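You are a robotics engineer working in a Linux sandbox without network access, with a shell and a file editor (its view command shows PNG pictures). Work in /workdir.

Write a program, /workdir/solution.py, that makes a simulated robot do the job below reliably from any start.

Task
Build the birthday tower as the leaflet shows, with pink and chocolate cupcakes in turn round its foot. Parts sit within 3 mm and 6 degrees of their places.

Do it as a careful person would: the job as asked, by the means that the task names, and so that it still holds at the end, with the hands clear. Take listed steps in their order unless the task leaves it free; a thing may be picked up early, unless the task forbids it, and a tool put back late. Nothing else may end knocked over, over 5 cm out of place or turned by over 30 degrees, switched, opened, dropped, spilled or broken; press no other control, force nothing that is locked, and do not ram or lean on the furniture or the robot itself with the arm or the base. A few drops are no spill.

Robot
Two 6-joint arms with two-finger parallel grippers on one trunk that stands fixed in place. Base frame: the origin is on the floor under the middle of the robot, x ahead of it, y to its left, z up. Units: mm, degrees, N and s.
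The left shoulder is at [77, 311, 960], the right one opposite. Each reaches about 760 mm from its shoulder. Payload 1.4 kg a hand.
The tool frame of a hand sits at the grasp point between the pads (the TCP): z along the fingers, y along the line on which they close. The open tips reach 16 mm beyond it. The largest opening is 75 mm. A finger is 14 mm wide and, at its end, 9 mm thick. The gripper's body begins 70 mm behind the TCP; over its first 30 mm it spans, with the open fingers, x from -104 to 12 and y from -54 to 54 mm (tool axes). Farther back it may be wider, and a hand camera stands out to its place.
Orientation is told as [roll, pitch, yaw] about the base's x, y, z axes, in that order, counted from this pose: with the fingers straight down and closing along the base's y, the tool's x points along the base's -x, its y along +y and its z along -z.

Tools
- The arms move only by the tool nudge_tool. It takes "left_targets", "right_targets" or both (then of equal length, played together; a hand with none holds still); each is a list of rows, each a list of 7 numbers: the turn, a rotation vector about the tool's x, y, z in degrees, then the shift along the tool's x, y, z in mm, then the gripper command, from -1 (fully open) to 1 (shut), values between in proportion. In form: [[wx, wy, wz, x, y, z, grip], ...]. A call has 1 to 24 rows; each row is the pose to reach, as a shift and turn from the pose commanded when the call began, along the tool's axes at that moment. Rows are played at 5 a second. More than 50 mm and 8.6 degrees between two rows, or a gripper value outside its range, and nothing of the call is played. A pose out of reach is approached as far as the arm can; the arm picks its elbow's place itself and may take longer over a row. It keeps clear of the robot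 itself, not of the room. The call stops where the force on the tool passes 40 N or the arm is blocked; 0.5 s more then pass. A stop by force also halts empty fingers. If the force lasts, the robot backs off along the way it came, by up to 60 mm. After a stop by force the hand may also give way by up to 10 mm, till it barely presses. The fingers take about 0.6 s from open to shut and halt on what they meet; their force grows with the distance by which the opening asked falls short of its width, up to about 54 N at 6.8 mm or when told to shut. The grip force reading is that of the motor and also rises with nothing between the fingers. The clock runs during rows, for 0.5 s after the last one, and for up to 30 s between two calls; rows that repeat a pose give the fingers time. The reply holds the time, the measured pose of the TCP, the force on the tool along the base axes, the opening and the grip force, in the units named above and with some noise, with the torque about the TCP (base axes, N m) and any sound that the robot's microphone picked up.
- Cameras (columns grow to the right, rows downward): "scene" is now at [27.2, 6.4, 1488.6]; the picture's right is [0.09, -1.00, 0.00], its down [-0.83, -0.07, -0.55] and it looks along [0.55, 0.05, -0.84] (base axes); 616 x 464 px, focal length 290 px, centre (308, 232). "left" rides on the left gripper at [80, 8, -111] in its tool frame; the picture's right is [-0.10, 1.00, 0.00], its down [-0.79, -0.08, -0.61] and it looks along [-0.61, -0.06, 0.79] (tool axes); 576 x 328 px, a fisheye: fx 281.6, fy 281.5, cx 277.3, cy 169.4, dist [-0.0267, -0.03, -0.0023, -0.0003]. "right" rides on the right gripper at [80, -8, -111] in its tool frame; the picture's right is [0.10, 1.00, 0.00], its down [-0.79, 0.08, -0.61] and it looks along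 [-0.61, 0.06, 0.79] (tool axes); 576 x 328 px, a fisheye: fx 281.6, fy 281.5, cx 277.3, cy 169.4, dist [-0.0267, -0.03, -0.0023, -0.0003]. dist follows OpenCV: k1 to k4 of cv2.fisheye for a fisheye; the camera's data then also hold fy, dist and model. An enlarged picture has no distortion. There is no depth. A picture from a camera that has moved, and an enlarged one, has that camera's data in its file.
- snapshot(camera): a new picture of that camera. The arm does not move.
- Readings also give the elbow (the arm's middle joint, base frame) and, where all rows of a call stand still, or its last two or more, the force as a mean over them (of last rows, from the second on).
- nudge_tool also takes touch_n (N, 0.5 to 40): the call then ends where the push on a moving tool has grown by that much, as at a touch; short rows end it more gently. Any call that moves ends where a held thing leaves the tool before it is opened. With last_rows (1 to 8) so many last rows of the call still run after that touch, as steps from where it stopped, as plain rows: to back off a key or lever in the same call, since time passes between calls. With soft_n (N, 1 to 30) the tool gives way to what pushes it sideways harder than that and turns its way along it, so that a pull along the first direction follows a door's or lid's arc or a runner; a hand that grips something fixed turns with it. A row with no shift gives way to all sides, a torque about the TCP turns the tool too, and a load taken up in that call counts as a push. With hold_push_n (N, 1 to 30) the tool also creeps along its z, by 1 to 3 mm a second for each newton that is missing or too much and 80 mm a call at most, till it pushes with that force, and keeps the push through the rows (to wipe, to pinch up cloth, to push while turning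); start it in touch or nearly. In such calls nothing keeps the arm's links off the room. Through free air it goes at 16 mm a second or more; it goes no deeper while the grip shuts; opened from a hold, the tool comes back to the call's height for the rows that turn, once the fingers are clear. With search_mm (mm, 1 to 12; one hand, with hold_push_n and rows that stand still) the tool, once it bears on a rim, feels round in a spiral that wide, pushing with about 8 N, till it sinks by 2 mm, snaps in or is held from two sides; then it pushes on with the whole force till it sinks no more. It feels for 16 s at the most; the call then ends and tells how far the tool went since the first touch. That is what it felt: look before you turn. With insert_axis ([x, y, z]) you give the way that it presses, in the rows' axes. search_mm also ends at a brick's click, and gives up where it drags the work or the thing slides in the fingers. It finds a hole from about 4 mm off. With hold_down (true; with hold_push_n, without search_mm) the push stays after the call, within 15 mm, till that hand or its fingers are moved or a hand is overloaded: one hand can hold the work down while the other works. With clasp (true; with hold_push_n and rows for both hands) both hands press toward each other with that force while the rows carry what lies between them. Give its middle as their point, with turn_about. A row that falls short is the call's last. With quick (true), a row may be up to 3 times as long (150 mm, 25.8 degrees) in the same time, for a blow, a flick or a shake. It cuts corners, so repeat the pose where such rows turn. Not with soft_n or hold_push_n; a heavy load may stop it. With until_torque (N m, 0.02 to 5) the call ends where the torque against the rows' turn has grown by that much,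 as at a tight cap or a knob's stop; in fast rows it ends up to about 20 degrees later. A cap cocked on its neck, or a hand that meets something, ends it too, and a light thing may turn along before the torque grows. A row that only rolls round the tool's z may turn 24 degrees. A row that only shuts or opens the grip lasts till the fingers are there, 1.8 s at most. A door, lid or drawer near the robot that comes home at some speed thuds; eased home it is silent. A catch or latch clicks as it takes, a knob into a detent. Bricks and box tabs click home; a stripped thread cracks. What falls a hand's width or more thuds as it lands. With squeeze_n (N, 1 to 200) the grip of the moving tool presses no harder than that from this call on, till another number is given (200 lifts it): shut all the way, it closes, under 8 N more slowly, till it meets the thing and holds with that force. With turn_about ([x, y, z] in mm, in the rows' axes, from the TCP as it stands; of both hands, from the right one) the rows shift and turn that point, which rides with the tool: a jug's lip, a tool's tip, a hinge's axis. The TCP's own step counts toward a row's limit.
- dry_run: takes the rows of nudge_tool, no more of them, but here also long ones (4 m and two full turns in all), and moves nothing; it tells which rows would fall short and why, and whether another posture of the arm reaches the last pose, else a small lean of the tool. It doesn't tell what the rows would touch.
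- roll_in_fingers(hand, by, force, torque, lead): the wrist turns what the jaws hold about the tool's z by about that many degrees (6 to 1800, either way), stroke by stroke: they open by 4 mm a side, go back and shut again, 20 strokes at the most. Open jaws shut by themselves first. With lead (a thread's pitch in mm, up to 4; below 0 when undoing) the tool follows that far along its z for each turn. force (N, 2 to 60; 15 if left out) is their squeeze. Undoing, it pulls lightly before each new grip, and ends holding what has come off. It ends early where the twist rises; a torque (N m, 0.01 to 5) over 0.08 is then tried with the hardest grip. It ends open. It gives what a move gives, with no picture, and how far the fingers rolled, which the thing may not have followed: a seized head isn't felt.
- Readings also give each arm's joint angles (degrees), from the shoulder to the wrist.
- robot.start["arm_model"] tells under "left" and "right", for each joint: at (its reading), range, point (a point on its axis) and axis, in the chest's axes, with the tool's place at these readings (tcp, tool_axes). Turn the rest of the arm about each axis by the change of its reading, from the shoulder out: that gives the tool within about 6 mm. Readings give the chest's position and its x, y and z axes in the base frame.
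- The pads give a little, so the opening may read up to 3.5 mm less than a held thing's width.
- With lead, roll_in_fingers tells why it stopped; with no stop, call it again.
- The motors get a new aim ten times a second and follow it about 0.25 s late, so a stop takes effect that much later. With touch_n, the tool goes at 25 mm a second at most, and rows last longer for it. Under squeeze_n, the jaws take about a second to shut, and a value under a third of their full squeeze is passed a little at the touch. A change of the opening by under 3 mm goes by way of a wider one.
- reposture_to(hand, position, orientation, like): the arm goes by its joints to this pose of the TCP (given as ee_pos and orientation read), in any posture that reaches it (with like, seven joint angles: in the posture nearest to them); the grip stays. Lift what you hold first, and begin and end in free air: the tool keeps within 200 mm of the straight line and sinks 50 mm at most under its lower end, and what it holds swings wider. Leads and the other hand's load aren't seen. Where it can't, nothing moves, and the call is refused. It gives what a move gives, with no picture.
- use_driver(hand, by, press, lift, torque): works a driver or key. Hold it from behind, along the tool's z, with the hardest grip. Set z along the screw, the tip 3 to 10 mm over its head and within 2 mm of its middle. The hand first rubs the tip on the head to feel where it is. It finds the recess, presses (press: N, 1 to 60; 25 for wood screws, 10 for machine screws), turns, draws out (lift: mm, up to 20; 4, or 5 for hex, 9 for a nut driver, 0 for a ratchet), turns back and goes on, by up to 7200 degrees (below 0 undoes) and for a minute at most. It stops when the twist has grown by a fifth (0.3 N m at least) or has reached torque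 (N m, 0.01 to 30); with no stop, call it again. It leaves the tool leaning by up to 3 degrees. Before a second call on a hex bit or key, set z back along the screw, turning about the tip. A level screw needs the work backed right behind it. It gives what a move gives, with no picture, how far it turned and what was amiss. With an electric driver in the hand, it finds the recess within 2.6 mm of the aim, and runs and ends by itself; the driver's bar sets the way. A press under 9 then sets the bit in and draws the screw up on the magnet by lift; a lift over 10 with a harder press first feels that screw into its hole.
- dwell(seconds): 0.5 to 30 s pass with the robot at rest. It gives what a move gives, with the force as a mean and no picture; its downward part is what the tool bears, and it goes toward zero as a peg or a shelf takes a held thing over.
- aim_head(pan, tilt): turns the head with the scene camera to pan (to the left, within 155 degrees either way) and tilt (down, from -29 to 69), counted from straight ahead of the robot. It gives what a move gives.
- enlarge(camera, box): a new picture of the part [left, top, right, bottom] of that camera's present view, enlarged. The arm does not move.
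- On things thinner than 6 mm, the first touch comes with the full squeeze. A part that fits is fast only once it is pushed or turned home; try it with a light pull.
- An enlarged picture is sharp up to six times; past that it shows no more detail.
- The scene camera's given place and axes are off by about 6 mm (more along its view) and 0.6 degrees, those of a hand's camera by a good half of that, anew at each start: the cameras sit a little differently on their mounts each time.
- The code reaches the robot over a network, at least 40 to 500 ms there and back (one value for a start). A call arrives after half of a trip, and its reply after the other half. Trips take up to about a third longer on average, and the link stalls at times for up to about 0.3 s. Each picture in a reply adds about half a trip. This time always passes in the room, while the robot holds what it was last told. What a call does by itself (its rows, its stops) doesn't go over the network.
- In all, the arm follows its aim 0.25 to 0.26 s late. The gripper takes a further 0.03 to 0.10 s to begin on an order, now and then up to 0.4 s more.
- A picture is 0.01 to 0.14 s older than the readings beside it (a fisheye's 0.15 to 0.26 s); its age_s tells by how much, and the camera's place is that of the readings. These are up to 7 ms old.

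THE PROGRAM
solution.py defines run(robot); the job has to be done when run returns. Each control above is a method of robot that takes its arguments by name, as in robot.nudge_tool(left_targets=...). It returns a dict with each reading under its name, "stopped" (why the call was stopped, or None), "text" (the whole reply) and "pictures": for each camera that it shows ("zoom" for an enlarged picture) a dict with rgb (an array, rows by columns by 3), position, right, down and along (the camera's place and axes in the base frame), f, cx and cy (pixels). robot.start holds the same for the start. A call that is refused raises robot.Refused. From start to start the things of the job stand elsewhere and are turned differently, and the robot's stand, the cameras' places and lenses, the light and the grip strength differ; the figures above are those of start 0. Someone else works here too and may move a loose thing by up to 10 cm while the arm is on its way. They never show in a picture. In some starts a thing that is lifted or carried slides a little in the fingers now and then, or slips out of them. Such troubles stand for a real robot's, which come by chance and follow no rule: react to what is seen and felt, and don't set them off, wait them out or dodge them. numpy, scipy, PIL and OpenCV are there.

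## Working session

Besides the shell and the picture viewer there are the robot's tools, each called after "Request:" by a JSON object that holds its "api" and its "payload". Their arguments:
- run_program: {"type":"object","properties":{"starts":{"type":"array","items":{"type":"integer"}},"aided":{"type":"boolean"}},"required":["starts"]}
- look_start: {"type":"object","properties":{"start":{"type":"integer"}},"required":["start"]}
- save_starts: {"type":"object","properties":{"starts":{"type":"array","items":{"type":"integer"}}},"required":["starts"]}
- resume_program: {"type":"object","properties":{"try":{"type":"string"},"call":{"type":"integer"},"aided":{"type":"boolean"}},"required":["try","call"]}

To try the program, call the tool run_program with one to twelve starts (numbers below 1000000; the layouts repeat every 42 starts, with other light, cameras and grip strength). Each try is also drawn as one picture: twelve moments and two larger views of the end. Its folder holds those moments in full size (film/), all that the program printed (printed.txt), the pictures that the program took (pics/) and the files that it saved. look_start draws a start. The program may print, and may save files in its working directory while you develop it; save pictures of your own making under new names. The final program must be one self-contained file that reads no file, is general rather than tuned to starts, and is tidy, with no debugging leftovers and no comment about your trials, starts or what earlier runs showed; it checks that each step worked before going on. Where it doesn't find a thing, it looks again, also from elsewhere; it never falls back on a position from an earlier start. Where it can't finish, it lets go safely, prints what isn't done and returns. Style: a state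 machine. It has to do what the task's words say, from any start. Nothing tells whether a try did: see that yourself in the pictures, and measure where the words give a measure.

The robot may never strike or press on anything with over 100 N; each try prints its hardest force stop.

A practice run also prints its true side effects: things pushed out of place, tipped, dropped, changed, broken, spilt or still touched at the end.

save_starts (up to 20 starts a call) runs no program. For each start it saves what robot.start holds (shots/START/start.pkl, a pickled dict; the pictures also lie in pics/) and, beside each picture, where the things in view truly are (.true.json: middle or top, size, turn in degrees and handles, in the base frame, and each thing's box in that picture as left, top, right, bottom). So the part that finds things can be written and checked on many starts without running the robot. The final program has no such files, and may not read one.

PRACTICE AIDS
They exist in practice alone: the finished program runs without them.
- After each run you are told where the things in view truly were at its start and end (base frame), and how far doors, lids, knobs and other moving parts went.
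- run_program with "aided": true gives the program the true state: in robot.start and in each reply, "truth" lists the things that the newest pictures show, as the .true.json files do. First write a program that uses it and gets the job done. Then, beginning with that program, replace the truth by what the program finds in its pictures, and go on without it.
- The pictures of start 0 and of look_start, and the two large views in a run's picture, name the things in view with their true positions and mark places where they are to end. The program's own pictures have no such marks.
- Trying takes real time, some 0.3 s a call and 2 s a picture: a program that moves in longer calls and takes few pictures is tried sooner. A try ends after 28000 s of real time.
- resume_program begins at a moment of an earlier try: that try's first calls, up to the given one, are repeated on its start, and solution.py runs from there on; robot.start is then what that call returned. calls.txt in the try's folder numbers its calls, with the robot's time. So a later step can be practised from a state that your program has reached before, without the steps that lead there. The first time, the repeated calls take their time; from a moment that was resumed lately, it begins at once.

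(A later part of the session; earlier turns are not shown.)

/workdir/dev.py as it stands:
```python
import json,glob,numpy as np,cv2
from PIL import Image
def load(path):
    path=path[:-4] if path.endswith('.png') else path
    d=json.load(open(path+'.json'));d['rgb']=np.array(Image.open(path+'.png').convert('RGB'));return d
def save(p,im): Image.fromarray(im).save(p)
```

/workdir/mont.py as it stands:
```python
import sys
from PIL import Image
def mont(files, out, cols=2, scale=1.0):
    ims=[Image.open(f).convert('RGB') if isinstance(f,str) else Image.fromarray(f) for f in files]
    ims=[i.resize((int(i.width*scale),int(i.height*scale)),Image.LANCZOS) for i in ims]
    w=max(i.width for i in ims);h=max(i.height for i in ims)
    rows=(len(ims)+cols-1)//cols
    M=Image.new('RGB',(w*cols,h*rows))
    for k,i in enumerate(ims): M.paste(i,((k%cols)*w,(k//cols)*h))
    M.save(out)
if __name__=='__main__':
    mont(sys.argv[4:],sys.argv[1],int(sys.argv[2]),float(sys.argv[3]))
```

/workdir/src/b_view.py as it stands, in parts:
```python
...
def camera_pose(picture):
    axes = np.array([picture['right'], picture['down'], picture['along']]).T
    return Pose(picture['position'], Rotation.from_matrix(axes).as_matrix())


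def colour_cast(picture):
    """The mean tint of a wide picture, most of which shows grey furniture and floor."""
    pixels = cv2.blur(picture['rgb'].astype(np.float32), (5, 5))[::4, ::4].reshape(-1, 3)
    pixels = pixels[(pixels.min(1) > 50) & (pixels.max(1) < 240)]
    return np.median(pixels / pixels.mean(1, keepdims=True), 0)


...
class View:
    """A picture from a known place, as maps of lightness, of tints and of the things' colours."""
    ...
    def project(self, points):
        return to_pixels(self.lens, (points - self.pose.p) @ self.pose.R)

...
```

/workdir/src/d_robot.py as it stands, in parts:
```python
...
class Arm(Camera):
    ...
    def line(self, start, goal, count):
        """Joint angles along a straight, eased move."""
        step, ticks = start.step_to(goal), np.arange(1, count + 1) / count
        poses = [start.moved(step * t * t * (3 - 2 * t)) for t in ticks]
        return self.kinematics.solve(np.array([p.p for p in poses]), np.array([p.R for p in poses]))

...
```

View /workdir/tmp/a.png

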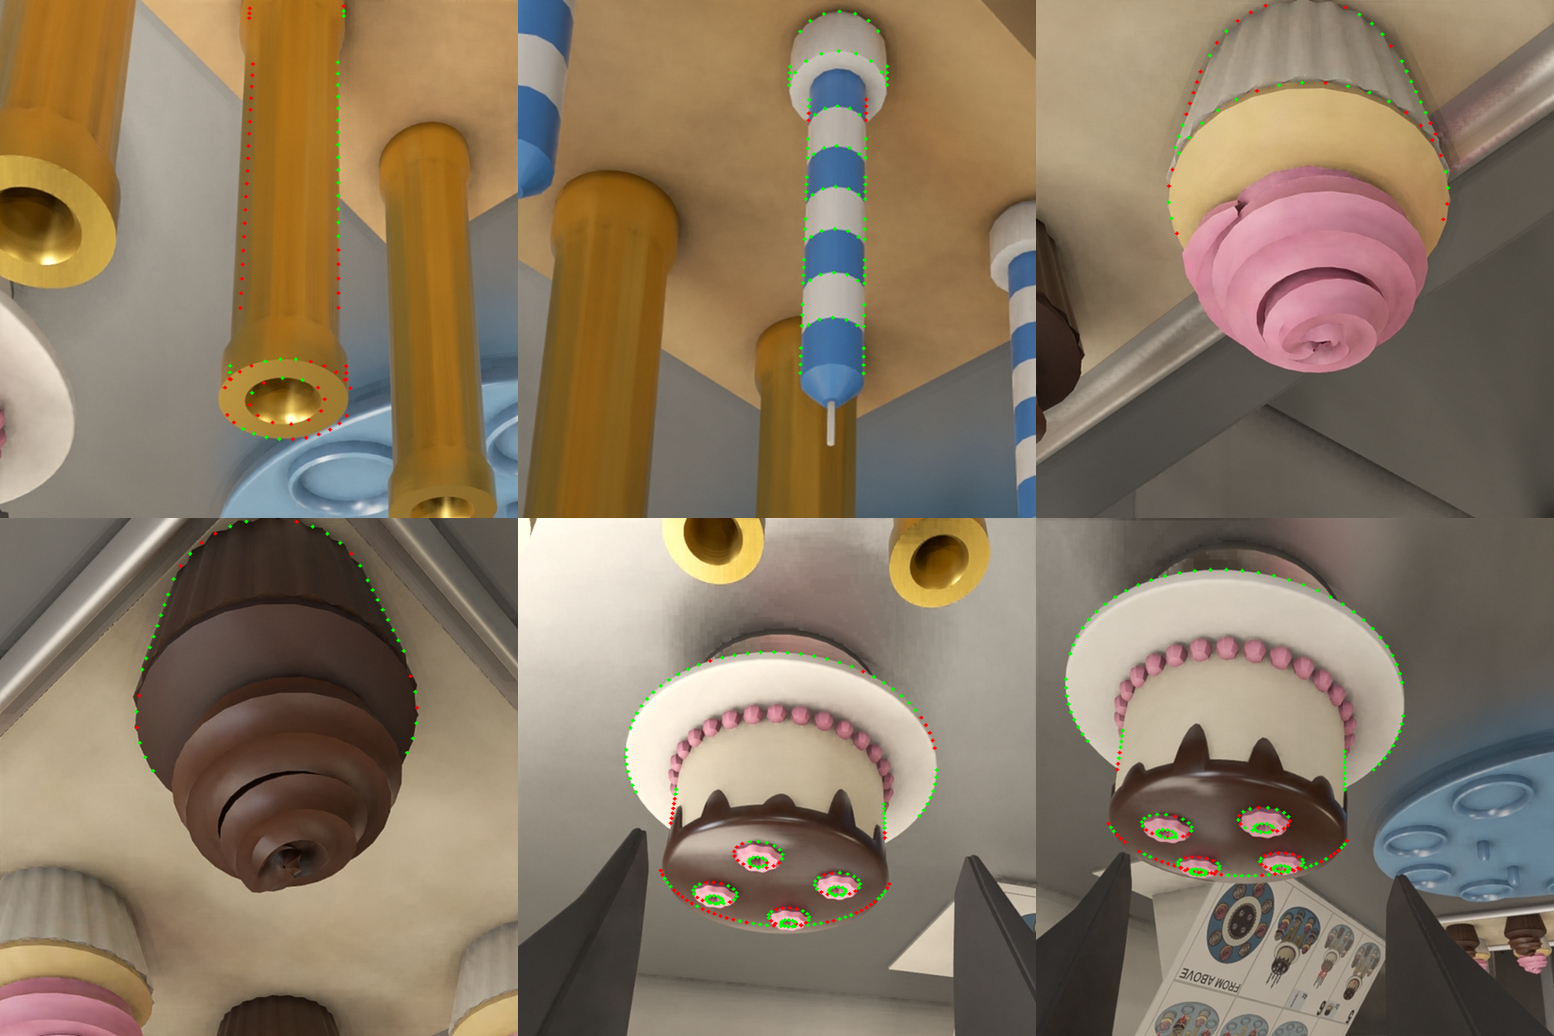

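```bash
cd /workdir; export OMP_NUM_THREADS=1; cat > t1.py <<'E'
from devlib import *
ims=[]
for s in (1,2,3,5,7,8,9,10,13,14,16,19):
    d=load(f'runs/005_start{s}/pics/004_scene.png');v=View(d,camera_pose(d),colour_cast(d))
    y,x=np.meshgrid(np.arange(520,-720,-2.5),np.arange(880,200,-2.5))
    im=cv2.remap(d['rgb'],v.project(np.stack([x,y,0*x+745],-1)).astype('f4'),None,2)
    for g in range(-700,501,100):cv2.line(im,(int((520-g)/2.5),0),(int((520-g)/2.5),6),(255,0,0))
    for g in range(200,900,100):cv2.line(im,(0,int((880-g)/2.5)),(6,int((880-g)/2.5)),(255,0,0))
    cv2.putText(im,str(s),(10,20),0,.6,(255,0,0));ims.append(im)
mont(ims,'tmp/a.png',3,1)
E
python3 t1.py
```

```text
Traceback (most recent call last):
  File "/workdir/t1.py", line 4, in <module>
    d=load(f'runs/005_start{s}/pics/004_scene.png');v=View(d,camera_pose(d),colour_cast(d))
  File "/workdir/dev.py", line 5, in load
    d=json.load(open(path+'.json'));d['rgb']=np.array(Image.open(path+'.png').convert('RGB'));return d
                ~~~~^^^^^^^^^^^^^^
FileNotFoundError: [Errno 2] No such file or directory: 'runs/005_start1/pics/004_scene.json'
```

View /workdir/tmp/a.png

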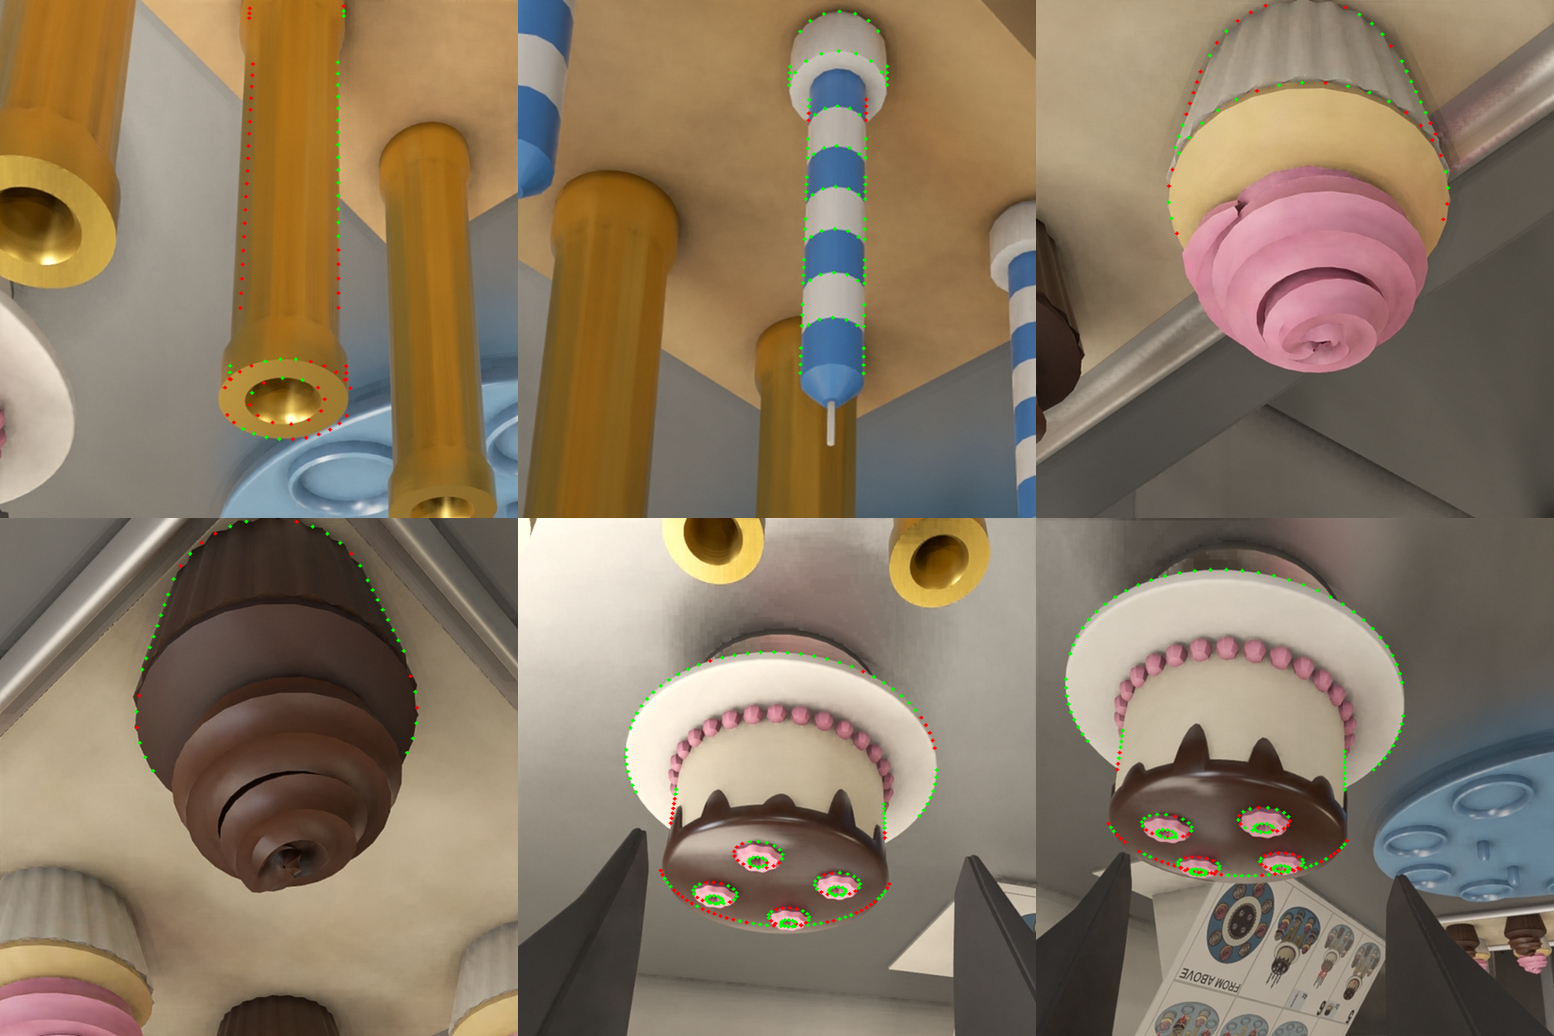

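```bash
cd /workdir && ls -la . src runs | head -100 && wc -l src/*.py && cat src/a_geom.py src/b_view.py
```

```text
.:
total 104
drwxr-xr-x  9 agent agent  4096 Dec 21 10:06 .
drwxr-xr-x 22 root  root   4096 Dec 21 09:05 ..
-rw-r--r--  1 agent agent   272 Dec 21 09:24 dev.py
-rw-r--r--  1 agent agent  1453 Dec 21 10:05 devlib.py
-rw-r--r--  1 agent agent  4947 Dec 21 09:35 fit0.py
-rw-r--r--  1 agent agent  5277 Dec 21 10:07 geo.py
-rw-r--r--  1 agent agent   573 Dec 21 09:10 mont.py
drwxr-xr-x  2 agent agent  4096 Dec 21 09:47 old
drwxr-xr-x  2 agent agent  4096 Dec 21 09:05 pics
drwxr-xr-x 24 agent agent  4096 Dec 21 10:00 runs
drwxr-xr-x 22 agent agent  4096 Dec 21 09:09 shots
-rw-r--r--  1 agent agent 34449 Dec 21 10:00 solution.py
drwxr-xr-x  2 agent agent  4096 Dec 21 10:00 src
drwxr-xr-x  3 agent agent  4096 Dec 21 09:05 start0
-rw-r--r--  1 agent agent   602 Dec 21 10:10 t1.py
drwxr-xr-x  2 agent agent  4096 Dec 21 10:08 tmp

runs:
total 96
drwxr-xr-x 24 agent agent 4096 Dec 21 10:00 .
drwxr-xr-x  9 agent agent 4096 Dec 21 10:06 ..
drwxr-xr-x  4 agent agent 4096 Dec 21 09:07 001_start0
drwxr-xr-x  4 agent agent 4096 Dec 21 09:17 003_start0
drwxr-xr-x  4 agent agent 4096 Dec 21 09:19 004_start0
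drwxr-xr-x  4 agent agent 4096 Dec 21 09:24 005_start1
drwxr-xr-x  4 agent agent 4096 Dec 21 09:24 005_start10
drwxr-xr-x  4 agent agent 4096 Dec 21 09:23 005_start13
drwxr-xr-x  4 agent agent 4096 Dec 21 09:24 005_start14
drwxr-xr-x  4 agent agent 4096 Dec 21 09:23 005_start16
drwxr-xr-x  4 agent agent 4096 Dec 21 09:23 005_start19
drwxr-xr-x  4 agent agent 4096 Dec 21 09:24 005_start2
drwxr-xr-x  4 agent agent 4096 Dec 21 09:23 005_start3
drwxr-xr-x  4 agent agent 4096 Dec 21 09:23 005_start5
drwxr-xr-x  4 agent agent 4096 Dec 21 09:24 005_start7
drwxr-xr-x  4 agent agent 4096 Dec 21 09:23 005_start8
drwxr-xr-x  4 agent agent 4096 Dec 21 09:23 005_start9
drwxr-xr-x  4 agent agent 4096 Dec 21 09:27 006_start2
drwxr-xr-x  4 agent agent 4096 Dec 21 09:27 006_start3
drwxr-xr-x  4 agent agent 4096 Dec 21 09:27 006_start5
drwxr-xr-x  4 agent agent 4096 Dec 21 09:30 007_start2
drwxr-xr-x  4 agent agent 4096 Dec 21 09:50 008_start2
drwxr-xr-x  4 agent agent 4096 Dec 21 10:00 009_start2
drwxr-xr-x  4 agent agent 4096 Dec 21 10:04 010_start2

src:
total 68
drwxr-xr-x 2 agent agent  4096 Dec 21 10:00 .
drwxr-xr-x 9 agent agent  4096 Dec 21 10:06 ..
-rw-r--r-- 1 agent agent  5605 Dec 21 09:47 a_geom.py
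-rw-r--r-- 1 agent agent 10100 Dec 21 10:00 b_view.py
-rw-r--r-- 1 agent agent  4168 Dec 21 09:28 base0.py
-rw-r--r-- 1 agent agent  2840 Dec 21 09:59 c_models.py
-rw-r--r-- 1 agent agent 10853 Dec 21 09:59 d_robot.py
-rw-r--r-- 1 agent agent   675 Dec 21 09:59 x_dev.py
-rw-r--r-- 1 agent agent  4376 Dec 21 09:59 x_exp1.py
-rw-r--r-- 1 agent agent  2948 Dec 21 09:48 x_fric.py
  144 src/a_geom.py
  197 src/b_view.py
   74 src/base0.py
   63 src/c_models.py
  213 src/d_robot.py
   12 src/x_dev.py
   60 src/x_exp1.py
   42 src/x_fric.py
  805 total
"""Builds the birthday tower: pillars, cupcakes, cake and candles.

Every thing is found by fitting the outline of its model to a picture. The stand doubles as the
gauge on which each arm learns where its hand truly is. Units are mm, degrees, N and s.
"""
import cv2
import numpy as np
from scipy.spatial.transform import Rotation


# ---------------------------------------------------------------- geometry

UP = np.array([0.0, 0.0, 1.0])
FINGERS_DOWN = np.diag([-1.0, 1.0, -1.0])
norm = np.linalg.norm


def rot(vector):
    return cv2.Rodrigues(np.radians(np.asarray(vector, float)))[0]


def rotvec(matrix):
    return Rotation.from_matrix(matrix).as_rotvec(degrees=True)


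def wrap(angle, period=360.0):
    return (angle + period / 2) % period - period / 2


def radial(angle):
    """Level unit vectors at the given bearings."""
    a = np.radians(np.asarray(angle, float))
    return np.stack([np.cos(a), np.sin(a), 0 * a], -1)


def bearing(vector):
    return np.degrees(np.arctan2(vector[..., 1], vector[..., 0]))


def lean(heading, pitch, roll=0.0):
    """The hand faces `heading` and its fingers swing forward from straight down by `pitch`."""
    return rot(UP * heading) @ rot([0, -pitch, 0]) @ FINGERS_DOWN @ rot(UP * roll)


class Pose:
    """A rigid placement; `@` chains it with another pose or applies it to points."""

    def __init__(self, p=(0, 0, 0), R=None):
        self.p = np.array(p, float)
        self.R = np.eye(3) if R is None else np.array(R, float)

    def __matmul__(self, other):
        if isinstance(other, Pose):
            return Pose(self.p + self.R @ other.p, self.R @ other.R)
        return np.asarray(other, float) @ self.R.T + self.p

    def __add__(self, shift):
        return Pose(self.p + shift, self.R)

    def inv(self):
        return Pose(-self.R.T @ self.p, self.R.T)

    def moved(self, step):
        """Shifted by step[:3] and turned about its own origin by step[3:], in outer axes."""
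        return Pose(self.p + step[:3], rot(step[3:]) @ self.R)

    def step_to(self, other):
        return np.r_[other.p - self.p, rotvec(other.R @ self.R.T)]

    @property
    def yaw(self):
        return bearing(self.R[:, 0])

    @property
    def tilt(self):
        return np.degrees(np.arccos(np.clip(self.R[2, 2], -1, 1)))


def upright(x, y, z, yaw=0.0):
    return Pose([x, y, z], rot(UP * yaw))


class Kinematics:
    """A turning base, three parallel joints and a two-joint wrist."""

    JOINTS = [0, 1, 3, 4, 5, 6]
    HOME = np.array([0.0, 0.0, 90.0, 90.0, 90.0, 0.0])

    def __init__(self, model, chest):
        self.zero = np.array(model['at'])[self.JOINTS]
        self.limits = np.array(model['range'])[self.JOINTS]
        self.points = np.array(model['point'])[self.JOINTS] + chest
        self.axes = np.array(model['axis'])[self.JOINTS]
        self.axes /= norm(self.axes, axis=1)[:, None]
        self.tip = Pose(np.array(model['tcp']) + chest,
                        Rotation.from_matrix(np.array(model['tool_axes']).T).as_matrix())
        # Restate the chain at HOME, where all its axes lie along those of the base.
        self.tip, self.points, axes = self.chain(self.HOME)
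        self.tip.R, self.axes, self.zero = np.round(self.tip.R), np.round(axes), self.HOME
        self.base = self.points[0]
        self.points[1:, 1] = self.base[1]
        self.points[4:] = [self.points[5, 0], self.base[1], self.points[4, 2]]
        self.wrist = self.tip.inv() @ self.points[5]
        self.signs = self.axes[range(6), [2, 1, 1, 1, 0, 2]]

    def chain(self, q):
        """The tool's pose, and a point and the direction of each joint's axis."""
        link, points, axes = Pose(), [], []
        for point, axis, angle in zip(self.points, self.axes, q - self.zero):
            points.append(link @ point)
            axes.append(link.R @ axis)
            turn = rot(axis * angle)
            link = link @ Pose(point - turn @ point, turn)
        return link @ self.tip, np.array(points), np.array(axes)

    def tool(self, q):
        return self.chain(q)[0]

    def solve(self, p, R):
        """Joint angles for arrays of tool poses, and the degrees left to the nearest limit."""
        wrist = p + R @ self.wrist - self.base
        swing = np.arctan2(wrist[..., 1], wrist[..., 0])
        c, s, D = np.cos(swing)[..., None], np.sin(swing)[..., None], R @ self.tip.R.T
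        ahead, aside = c * D[..., 0, :] + s * D[..., 1, :], c * D[..., 1, :] - s * D[..., 0, :]
        pitch = np.arctan2(ahead[..., 2], D[..., 2, 2])
        side = -np.arcsin(np.clip(aside[..., 2], -1, 1))
        roll = np.arctan2(aside[..., 0], aside[..., 1])
        # In the arm's plane a point is the complex number up + 1j * ahead.
        flat = (self.points - self.base) @ [1j, 0, 1]
        upper, fore, hand = np.diff(flat[1:5])
        span = wrist[..., 2] + 1j * norm(wrist[..., :2], axis=-1) - hand * np.exp(1j * pitch) - flat[1]
        cosine = (abs(span) ** 2 - abs(upper) ** 2 - abs(fore) ** 2) / (2 * abs(upper * fore))
        bend = np.degrees(np.arccos(np.clip(cosine, -1, 1)))
        elbow = np.radians(bend) - np.angle(fore / upper)
        shoulder = np.angle(span / (upper + fore * np.exp(1j * elbow)))
        turns = np.stack([swing, shoulder, elbow, pitch - shoulder - elbow, side, roll], -1)
        q = self.zero + self.signs * wrap(np.degrees(turns))
        room = np.minimum(q - self.limits[:, 0], self.limits[:, 1] - q).min(-1)
        return q, np.minimum(room, np.where(cosine < 1, bend - 16, -16 - 100 * (cosine - 1)))

    def joints(self, pose):
        return self.solve(pose.p, pose.R)[0]


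# ---------------------------------------------------------------- pictures

def ramp(value, low, high):
    return np.clip((value - low) / (high - low), 0, 1)


def sample(image, pixels):
    flat = pixels.reshape(-1, 2).astype(np.float32)
    grid = np.resize(flat, (len(flat) // 1024 + 1, 1024, 2))
    values = cv2.remap(image, grid, None, cv2.INTER_LINEAR, borderMode=cv2.BORDER_REPLICATE)
    return values.ravel()[:len(flat)].reshape(pixels.shape[:-1])


def camera_pose(picture):
    axes = np.array([picture['right'], picture['down'], picture['along']]).T
    return Pose(picture['position'], Rotation.from_matrix(axes).as_matrix())


def colour_cast(picture):
    """The mean tint of a wide picture, most of which shows grey furniture and floor."""
    pixels = cv2.blur(picture['rgb'].astype(np.float32), (5, 5))[::4, ::4].reshape(-1, 3)
    pixels = pixels[(pixels.min(1) > 50) & (pixels.max(1) < 240)]
    return np.median(pixels / pixels.mean(1, keepdims=True), 0)


def to_pixels(lens, points):
    flat = points[..., :2] / np.maximum(points[..., 2:], 1)
    if lens.get('model') == 'fisheye':
        reach = norm(flat, axis=-1, keepdims=True) + 1e-9
        angle = np.arctan(reach)
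        flat = flat / reach * angle * np.polyval([*lens['dist'][::-1], 1], angle ** 2)
    return flat * lens['f'] + [lens['cx'] - 0.5, lens['cy'] - 0.5]


class View:
    """A picture from a known place, as maps of lightness, of tints and of the things' colours."""

    CONTRAST = {'light': 0.08, 'blue': 0.04, 'yellow': 0.05, 'rosy': 0.025}

    def __init__(self, picture, pose, cast):
        self.lens, self.pose = picture, pose
        image = cv2.GaussianBlur(picture['rgb'].astype(np.float32), (0, 0), 0.8) / cast
        r, g, b = cv2.split(image)
        mean, red = (r + g + b) / 3, (r - g) / (r + g + 20)
        blue, yellow = (b - r) / (b + r + 20), (g - b) / (g + b + 20)
        rosy = (r + b - 2 * g) / (r + b + 2 * g + 40)
        self.tints = {'light': np.log(mean + 12), 'blue': blue, 'yellow': yellow, 'rosy': rosy}
        self.colours = {
            'any': np.ones_like(mean),
            'cool': ramp(blue, -0.03, 0.02),
            'blue': ramp(blue, 0.06, 0.14),
            'gold': ramp(yellow, 0.25, 0.38),
            'cream': ramp(yellow, 0.1, 0.16) * ramp(mean, 60, 90),
            'pink': ramp(rosy, 0.05, 0.09) * ramp(red, 0.08, 0.14) * ramp(yellow, 0.03, -0.01),
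            'brown': ramp(red, 0.04, 0.09) * ramp(rosy, 0.0, 0.02) * ramp(yellow, -0.02, 0.02)
                     * ramp(yellow, 0.3, 0.2) * ramp(mean, 130, 95),
            'white': ramp(np.hypot(blue, rosy), 0.17, 0.1) * ramp(mean, 70, 110),
            'dark': ramp(mean, 130, 100) * ramp(abs(blue), 0.3, 0.2),
        }
        self.covered = np.zeros_like(mean)
        self.responses = {}

    def project(self, points):
        return to_pixels(self.lens, (points - self.pose.p) @ self.pose.R)

    def cover(self, points):
        """Marks the hull of these points as hiding whatever lies behind it."""
        hull = cv2.convexHull(np.clip(self.project(points), -4000, 4000).astype(np.int32))
        cv2.fillConvexPoly(self.covered, hull, 1.0)

    def shows(self, pixels):
        height, width = self.covered.shape
        inside = (pixels > 3).all(-1) & (pixels < [width - 4, height - 4]).all(-1)
        return inside & (sample(self.covered, pixels) < 0.5)

    def response(self, style, sector, spread):
        """How well an edge of this style, facing one of 12 sectors, is met within `spread` px."""
        key = style, sector, spread
        if key not in self.responses:
            tint, sign, colour = style
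            dx, dy = radial(sector * 30)[:2]
            size = self.covered.shape[::-1]

            def shifted(image, by):
                return cv2.warpAffine(image, np.array([[1, 0, -by * dx], [0, 1, -by * dy]]), size,
                                      borderMode=cv2.BORDER_REPLICATE)

            rise = shifted(self.tints[tint], 1.5) - shifted(self.tints[tint], -1.5)
            met = ramp((sign * rise if sign else abs(rise)) / self.CONTRAST[tint], 0.4, 1.5)
            met *= shifted(self.colours[colour], 2.5)
            self.responses[key] = cv2.dilate(met, np.ones((spread, spread), np.uint8))
        return self.responses[key]


class Outline:
    """Points on a model's edges as one camera sees them.

    An edge's style is (tint, sign, colour): going inward the tint rises (+1), falls (-1) or does
    either (0), and just inside lies that colour.
    """

    def __init__(self, view, model, pose):
        edges = model(pose.inv() @ view.pose.p)
        self.view = view
        self.points, along, inward = (np.concatenate([e[i] for e in edges]) for i in (1, 2, 3))
        self.styles = list(dict.fromkeys(e[0] for e in edges))
        self.style = np.repeat([self.styles.index(e[0]) for e in edges], [len(e[1]) for e in edges])
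        self.pixels = view.project(pose @ self.points)
        self.along = view.project(pose @ (self.points + 0.1 * along)) - self.pixels
        self.along /= norm(self.along, axis=1)[:, None] + 1e-9
        across = self.along[:, ::-1] * [-1, 1]
        inside = view.project(pose @ (self.points + 0.1 * inward)) - self.pixels
        self.normals = across * np.where((across * inside).sum(1) < 0, -1, 1)[:, None]

    def match(self, clouds, spread):
        """The share of the outline that meets edges, for each placement of its points."""
        pixels = self.view.project(clouds)
        shown = self.view.shows(pixels)
        sectors = np.round(bearing(self.normals) / 30).astype(int) % 12
        met = np.zeros(shown.shape)
        for style, sector in set(zip(self.style, sectors)):
            chosen = (self.style == style) & (sectors == sector)
            met[:, chosen] = sample(self.view.response(self.styles[style], sector, spread), pixels[:, chosen])
        return (met * shown).sum(1) / np.maximum(shown.sum(1), 0.3 * len(sectors))

    def trace(self, reach):
        """The pixel of the best edge within `reach` px of each point, and its weight."""
        steps = np.arange(-reach - 3, reach + 4.0)
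        lines = self.pixels[:, None] + self.normals[:, None] * steps[:, None]
        rise, gate = np.zeros((2, len(lines), len(steps) - 2))
        for index, (tint, sign, colour) in enumerate(self.styles):
            chosen = self.style == index
            profile = sum(sample(self.view.tints[tint], lines[chosen] + side * self.along[chosen, None])
                          for side in (-1.2, 0, 1.2)) / (3 * View.CONTRAST[tint])
            slope = profile[:, 2:] - profile[:, :-2]
            rise[chosen] = sign * slope if sign else abs(slope)
            gate[chosen] = sample(self.view.colours[colour], lines[chosen, 2:] + 1.5 * self.normals[chosen, None])
        peaks = (rise[:, 1:-1] >= rise[:, 2:]) & (rise[:, 1:-1] > rise[:, :-2]) & (gate[:, 1:-1] > 0.3)
        score = peaks * np.sqrt(np.maximum(rise[:, 1:-1], 0)) * np.exp(-(steps[2:-2] / reach) ** 2 / 2)
        row, best = np.arange(len(lines)), score.argmax(1)
        before, top, after = (rise[row, best + k] for k in range(3))
        offset = steps[best + 2] + np.clip((before - after) / 2 / np.minimum(before - 2 * top + after, -1e-9), -0.5, 0.5)
        weight = np.minimum(top, 1) * (top > 0.3) * (score[row, best] > 0) * self.view.shows(self.pixels)
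        return self.pixels + self.normals * offset[:, None], weight


class Sighting:
    """A model's pose fitted to a view, held near `prior` by the spreads in `slack`.

    `share` tells how much of the visible outline lies on edges, `information` how firmly the
    picture alone fixes the pose.
    """

    def __init__(self, view, model, pose, slack, reaches=(8, 5, 3, 2), prior=None):
        prior = prior or pose
        stiffness = np.diag(np.asarray(slack, float) ** -2) if np.ndim(slack) == 1 else np.linalg.inv(slack)
        for reach in reaches:
            outline = Outline(view, model, pose)
            found, strength = outline.trace(reach)
            for narrowing in 0.7 ** np.arange(4):
                points = pose @ outline.points
                pixels = view.project(points)
                miss = ((found - pixels) * outline.normals).sum(1)
                slope = np.stack([((view.project(points + d) - pixels) * outline.normals).sum(1)
                                  for d in np.eye(3) * 0.01], 1) / 0.01
                slope = np.c_[slope, np.radians(np.cross(points - pose.p, slope))]
                weight = strength / (1 + (miss / max(0.7, 0.45 * reach * narrowing)) ** 2) ** 2
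                self.information = slope.T @ (slope * weight[:, None])
                pull = slope.T @ (weight * miss) + stiffness @ pose.step_to(prior)
                pose = pose.moved(np.linalg.solve(self.information + stiffness, pull))
        self.pose, self.outline, self.miss = pose, outline, miss
        self.met = (abs(miss) < 1.3) & (strength > 0)
        self.share = self.met.sum() / max(view.shows(outline.pixels).sum(), 0.2 * len(miss))


def grid(reach, step):
    """Level shifts that fill a disc."""
    ticks = np.arange(-(reach // step), reach // step + 1) * step
    shifts = np.stack([*np.meshgrid(ticks, ticks), np.zeros((len(ticks),) * 2)], -1).reshape(-1, 3)
    return shifts[norm(shifts, axis=1) <= reach]


def sweep(view, model, guess, reach, step, turns=(0,), count=3):
    """The poses near a guess, up to `reach` aside, at which the outline matches best."""
    shifts, ranked = grid(reach, step), []
    scale = view.lens['f'] / max((guess.p - view.pose.p) @ view.pose.R[:, 2], 60)
    for turn in turns:
        pose = guess.moved(np.r_[0, 0, 0, UP * turn])
        outline = Outline(view, model, pose)
        scores = outline.match(pose @ outline.points + shifts[:, None], int(step * scale / 2) * 2 + 1)
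        for _ in range(count):
            best = scores.argmax()
            ranked.append((scores[best], pose + shifts[best]))
            scores[norm(shifts - shifts[best], axis=1) < 2.5 * step] = 0
    return [pose for _, pose in sorted(ranked, key=lambda entry: -entry[0])[:count]]
```

```bash
cd /workdir && cat src/c_models.py src/d_robot.py
```

```text
# ---------------------------------------------------------------- the things

TABLE = 740.0
DECK = 762.0            # top of the stand, and of the rack
STAND_RADIUS = 127.2
RINGS = 98.0 * radial(np.arange(8) * 45)        # odd ones are in line with the pegs
PEGS = 45.25 * radial(45 + np.arange(4) * 90)
PEG_HEIGHT = 16.0
ORIGIN = np.zeros(3)


def arc(style, centre, radius, height, angles):
    """A level circle's edge at the given bearings; inward is toward its middle."""
    out = radial(angles).reshape(-1, 3)
    return style, centre + out * radius + UP * height, np.cross(UP, out), -out


def flanks(style, eye, centre, lower, upper, count):
    """Both side edges of a cone that runs between two (radius, height) pairs."""
    (r0, z0), (r1, z1) = lower, upper
    sight = eye - centre
    facing = (r0 + (r1 - r0) * (sight[2] - z0) / (z1 - z0)) / max(norm(sight[:2]), 1)
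    out = radial(bearing(sight) + np.degrees(np.arccos(np.clip(facing, -1, 1))) * np.repeat([-1, 1], count))
    share = np.tile((np.arange(count) + 0.5) / count, 2)[:, None]
    along = out * (r1 - r0) + UP * (z1 - z0)
    return style, centre + out * r0 + UP * z0 + along * share, along / norm(along[0]), -out


def stand_model(eye):
    lit = 'light', 1, 'cool'
    angles = np.arange(0, 360, 3.0)
    toward = radial(angles) @ eye
    edges = [arc(('blue', 1, 'blue'), ORIGIN, STAND_RADIUS, -0.3, angles[toward < 118]),
             arc(('blue', 1, 'blue'), ORIGIN, STAND_RADIUS, -2.3, angles[toward > 132])]
    angles = np.arange(0, 360, 10.0)
    for ring in RINGS:
        toward = radial(angles) @ (eye - ring)
        edges += [arc(lit, ring, 24.0, 5.2, angles[toward - 23 > 0.3 * eye[2]]),
                  arc(lit, ring, 19.3, 0.0, angles[18 - toward > 0.3 * eye[2]])]
    for peg in PEGS:
        edges += [flanks(('light', -1, 'cool'), eye, peg, (4.3, 1), (4.3, 11.5), 7),
                  arc(lit, peg, 2.35, PEG_HEIGHT, bearing(eye - peg) + np.linspace(-80, 80, 7))]
    return edges


def fingers_model(gap):
    """The outline of both fingertips in the tool's frame, as the hand's camera sees it."""
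    def model(_):
        edges, share = [], np.linspace(0.1, 0.9, 8)[:, None]
        for side in (-1, 1):
            corners = FINGERTIP * [1, side, 1] + [0, side * gap / 2, 0]
            for start, end in zip(corners, corners[1:]):
                points = start + share * (end - start)
                along = np.tile((end - start) / norm(end - start), (len(share), 1))
                edges.append((('light', -1, 'dark'), points, along, corners.mean(0) - points))
        return edges
    return model


FINGERTIP = np.array([[-11.0, -0.4, 3.7], [-2.0, -0.2, 14.7], [5.0, 0.3, 16.7], [5.0, 3.7, 16.7], [5.0, 6.5, 0.7]])
FINGER_HULL = np.array([[7, -1, 18], [7, 6, 18], [-7, -1, 18], [7, 35, -48], [-95, -1, -48], [7, -1, -70]])


# ---------------------------------------------------------------- cameras and arms

class Setback(Exception):
    """A step didn't work as planned; it may be tried again."""


class Gauge:
    """A Kalman filter over the errors of the joints and camera mounts, and the stand's place."""

    JOINTS = {'left': slice(0, 6), 'right': slice(12, 18)}
    MOUNTS = {'left': slice(6, 12), 'right': slice(18, 24), 'scene': slice(24, 30)}
    STAND = slice(30, 33)
    JOINT_SCATTER = 0.08

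    def __init__(self):
        arm = [1.5, 1.5, 1.5, 3, 3, 3, 2.2, 2.2, 4, 0.3, 0.3, 0.3]
        self.state = np.zeros(33)
        self.spread = np.diag(np.square(arm + arm + [5, 5, 9, 0.6, 0.6, 0.6] + [100, 100, 45]))

    def stand(self, state=None):
        x, y, yaw = (self.state if state is None else state)[self.STAND]
        return upright(x, y, DECK, yaw)

    def shift_stand(self, pose, doubt):
        self.state[self.STAND] = [*pose.p[:2], pose.yaw]
        self.spread[self.STAND, self.STAND] += np.eye(3) * doubt ** 2

    def learn(self, misfit, information, joints=None):
        """Takes in one sighting; misfit(state) is the step from the expected pose to the seen one."""
        state = self.state
        for _ in range(3):
            miss = misfit(state)
            slope = np.array([miss - misfit(state + d) for d in np.eye(33) * 1e-3]).T / 1e-3
            noise = np.linalg.inv(information + np.eye(6) * 1e-4) + np.diag([0.2] * 3 + [0.05] * 3) ** 2
            if joints:
                noise += slope[:, joints] @ slope[:, joints].T * self.JOINT_SCATTER ** 2
            gain = self.spread @ slope.T @ np.linalg.inv(slope @ self.spread @ slope.T + noise)
            state = self.state + gain @ (miss + slope @ (state - self.state))
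        self.state, self.spread = state, self.spread - gain @ slope @ self.spread
        if joints:
            self.spread[joints, joints] += np.eye(6) * 0.02 ** 2


class Camera:
    def __init__(self, robot, gauge, name, picture):
        self.robot, self.gauge, self.name = robot, gauge, name
        self.lens, self.cast = picture, colour_cast(picture)
        self.mount = camera_pose(picture)

    def eye(self, state=None):
        errors = (self.gauge.state if state is None else state)[Gauge.MOUNTS[self.name]]
        return self.mount @ Pose().moved(errors)

    def look(self, centres, radius):
        """An enlarged view of the balls of this radius round the given points."""
        points = np.reshape(centres, (-1, 1, 3)) + radius * np.r_[np.eye(3), -np.eye(3)]
        pixels = to_pixels(self.lens, self.eye().inv() @ points.reshape(-1, 3))
        frame = np.array(self.lens['rgb'].shape[1::-1])
        low, high = np.clip([pixels.min(0), pixels.max(0)], 0, frame)
        size = np.minimum(np.clip((high - low).max(), 96, 420), frame)
        corner = np.clip((low + high - size) / 2, 0, frame - size)
        reply = self.robot.enlarge(camera=self.name, box=[int(v) for v in (*corner, *(corner + size))])
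        return View(reply['pictures']['zoom'], self.eye(), self.cast)

    def learn_stand(self, sighting):
        seen = sighting.outline.view.pose.inv() @ sighting.pose
        self.gauge.learn(lambda state: self.gauge.stand(state).step_to(self.eye(state) @ seen),
                         sighting.information, Gauge.JOINTS.get(self.name))


class Arm(Camera):
    """An arm with its camera. Poses are true ones: joint errors and friction are made up for."""

    FRICTION = np.array([0.24, 0.72, 0.62, 0.5, 0.45, 0.33])    # degrees that a moving joint trails
    BACKLASH = np.array([0.13, 0.05, 0.05, 0.07, 0.03, 0.07])
    GIVE = np.degrees(1e-3 / np.array([80.0, 80, 80, 10, 10, 10]))    # degrees per N mm
    OPENING = 75.0

    def __init__(self, robot, gauge, name):
        super().__init__(robot, gauge, name, robot.start['pictures'][name])
        self.kinematics = Kinematics(robot.start['arm_model'][name], np.array(robot.start['chest position']))
        self.motors, self.play, self.sag = None, np.zeros(6), np.zeros(6)
        self.grip, self.load, self.held = -1.0, None, None
        self.read(robot.start)
        self.command = self.reading
        self.mount = self.reading.inv() @ self.mount

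    def read(self, reply):
        turn = Rotation.from_euler('xyz', reply[self.name + '_orientation'], degrees=True).as_matrix()
        self.reading = Pose(reply[self.name + '_ee_pos'], turn @ FINGERS_DOWN)
        self.gap = reply[self.name + '_finger_gap']
        motors = self.kinematics.joints(self.reading)
        if self.motors is not None:
            self.play = np.clip(self.play + motors - self.motors, -self.BACKLASH, self.BACKLASH)
        self.motors = motors

    def joints(self, state=None):
        return self.motors - self.play + (self.gauge.state if state is None else state)[Gauge.JOINTS[self.name]]

    @property
    def pose(self):
        return self.kinematics.tool(self.joints())

    def eye(self, state=None):
        return self.kinematics.tool(self.joints(state)) @ super().eye(state)

    def look(self, centres, radius):
        view = super().look(centres, radius)
        for side in (-1, 1):
            view.cover(self.pose @ ((FINGER_HULL + [0, self.gap / 2, 0]) * [1, side, 1]))
        return view

    def learn_fingers(self):
        """Finds where the camera sits from the open fingertips; False if they don't stand out."""
        model, tool = fingers_model(self.gap), self.pose
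        view = super().look(tool @ [[0, -40, 10], [0, 40, 10]], 18)
        outline = Outline(view, model, tool)
        shifts = (grid(9, 1) + UP * np.arange(-12, 13, 3)[:, None, None]).reshape(-1, 3) @ view.pose.R.T
        guess = tool + shifts[outline.match(tool @ outline.points + shifts[:, None], 5).argmax()]
        sighting = Sighting(view, model, guess, [5, 5, 5, 0.3, 0.3, 0.3], (6, 4, 3), tool)
        if sighting.share < 0.6:
            return False
        seen = view.pose.inv() @ sighting.pose
        self.gauge.learn(lambda state: tool.step_to(tool @ Camera.eye(self, state) @ seen), sighting.information)
        return True

    def droop(self, joints):
        """How far the joints give under the carried load, which is (weight, place in the tool)."""
        if self.load is None:
            return np.zeros(6)
        tool, points, axes = self.kinematics.chain(joints)
        return self.GIVE * (np.cross(axes, tool @ self.load[1] - points) @ UP) * -self.load[0]

    def send(self, aims, **options):
        """Plays a list of commanded joint angles, in rows short enough for the robot."""
        poses, last = [], self.command
        for aim in aims:
            step = last.step_to(self.kinematics.tool(aim))
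            count = int(max(norm(step[:3]) / 48, norm(step[3:]) / 8.3)) + 1
            poses += [last.moved(step * (k + 1) / count) for k in range(count)]
            last = poses[-1]
        for first in range(0, len(poses), 24):
            batch = poses[first:first + 24]
            moves = [self.command.inv() @ pose for pose in batch]
            rows = [[*map(float, rotvec(m.R)), *map(float, m.p), float(self.grip)] for m in moves]
            reply = self.robot.nudge_tool(**{self.name + '_targets': rows}, **options)
            self.read(reply)
            self.command = self.reading if reply['stopped'] else batch[-1]
            if reply['stopped']:
                raise Setback(f"the {self.name} arm was stopped: {reply['stopped']}")

    def follow(self, path, free=True):
        """Runs through true joint angles, leading each joint by its friction the way it moves."""
        start = self.joints()
        anchor, way, aims = start.copy(), np.zeros(6), []
        for index, joints in enumerate(path):
            ahead = path[min(index + 1, len(path) - 1)]
            moving = abs(ahead - anchor) > 0.06
            way[moving], anchor[moving] = np.sign(ahead - anchor)[moving], ahead[moving]
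            lead = self.sag + self.droop(joints)
            if not index:
                aims.append(self.motors + lead + 0.8 * self.FRICTION * way)
            travel = joints - start - self.play + (self.BACKLASH + self.FRICTION) * way
            aims.append(self.motors + lead + travel * abs(way))
        self.send(aims)
        if free:
            self.sag += 0.5 * abs(way) * (aims[-1] - self.motors - lead - self.FRICTION * way)

    def line(self, start, goal, count):
        """Joint angles along a straight, eased move."""
        step, ticks = start.step_to(goal), np.arange(1, count + 1) / count
        poses = [start.moved(step * t * t * (3 - 2 * t)) for t in ticks]
        return self.kinematics.solve(np.array([p.p for p in poses]), np.array([p.R for p in poses]))

    def move(self, goal, speed=150.0, free=True):
        step = self.pose.step_to(goal)
        path, room = self.line(self.pose, goal, int(5 * max(norm(step[:3]) / speed, norm(step[3:]) / 25)) + 2)
        if room.min() < -8:
            raise Setback(f'the {self.name} arm cannot reach there')
        self.follow(path, free)

    def settle(self, goal, point=ORIGIN, tolerance=0.8, tries=7):
        """Brings a point of the tool to its goal, moving the few joints that do it most surely."""
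        weights = np.array([1, 1, 0.6, 0.8, 0.8, 0.4])
        for _ in range(tries):
            tool, points, axes = self.kinematics.chain(self.joints())
            miss = weights * np.r_[goal @ point - tool @ point, tool.step_to(goal)[3:]]
            if norm(miss[:3]) < tolerance and norm(miss[3:]) < 0.9:
                return
            slope = weights[:, None] * np.c_[np.radians(np.cross(axes, tool @ point - points)), axes].T
            options = []
            for subset in range(1, 64):
                used = slope * (subset >> np.arange(6) & 1)
                turn = np.linalg.lstsq(used, miss, rcond=None)[0]
                cost = ((miss - used @ turn) ** 2).sum() + ((0.1 * used) ** 2).sum() + 0.05 * turn @ turn
                options.append((cost, turn))
            turn = min(options, key=lambda option: option[0])[1]
            count = int(abs(turn).max() / 0.5) + 2
            self.follow(self.joints() + turn * np.arange(1, count + 1)[:, None] / count)

    def set_gap(self, gap, squeeze=200):
        self.grip = 1 - 2 * gap / self.OPENING
        self.send([self.motors + self.sag + self.droop(self.joints())] * 4, squeeze_n=squeeze)

    def rehome(self, pose):
        """Goes to a pose in free air by an absolute command, from which later rows are counted."""
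        joints = self.kinematics.joints(pose)
        angles = Rotation.from_matrix(pose.R @ FINGERS_DOWN).as_euler('xyz', degrees=True)
        self.read(self.robot.reposture_to(hand=self.name, position=pose.p.tolist(), orientation=angles.tolist(),
                                          like=np.insert(joints, 2, 0).tolist()))
        self.command, self.sag = pose, np.zeros(6)
```

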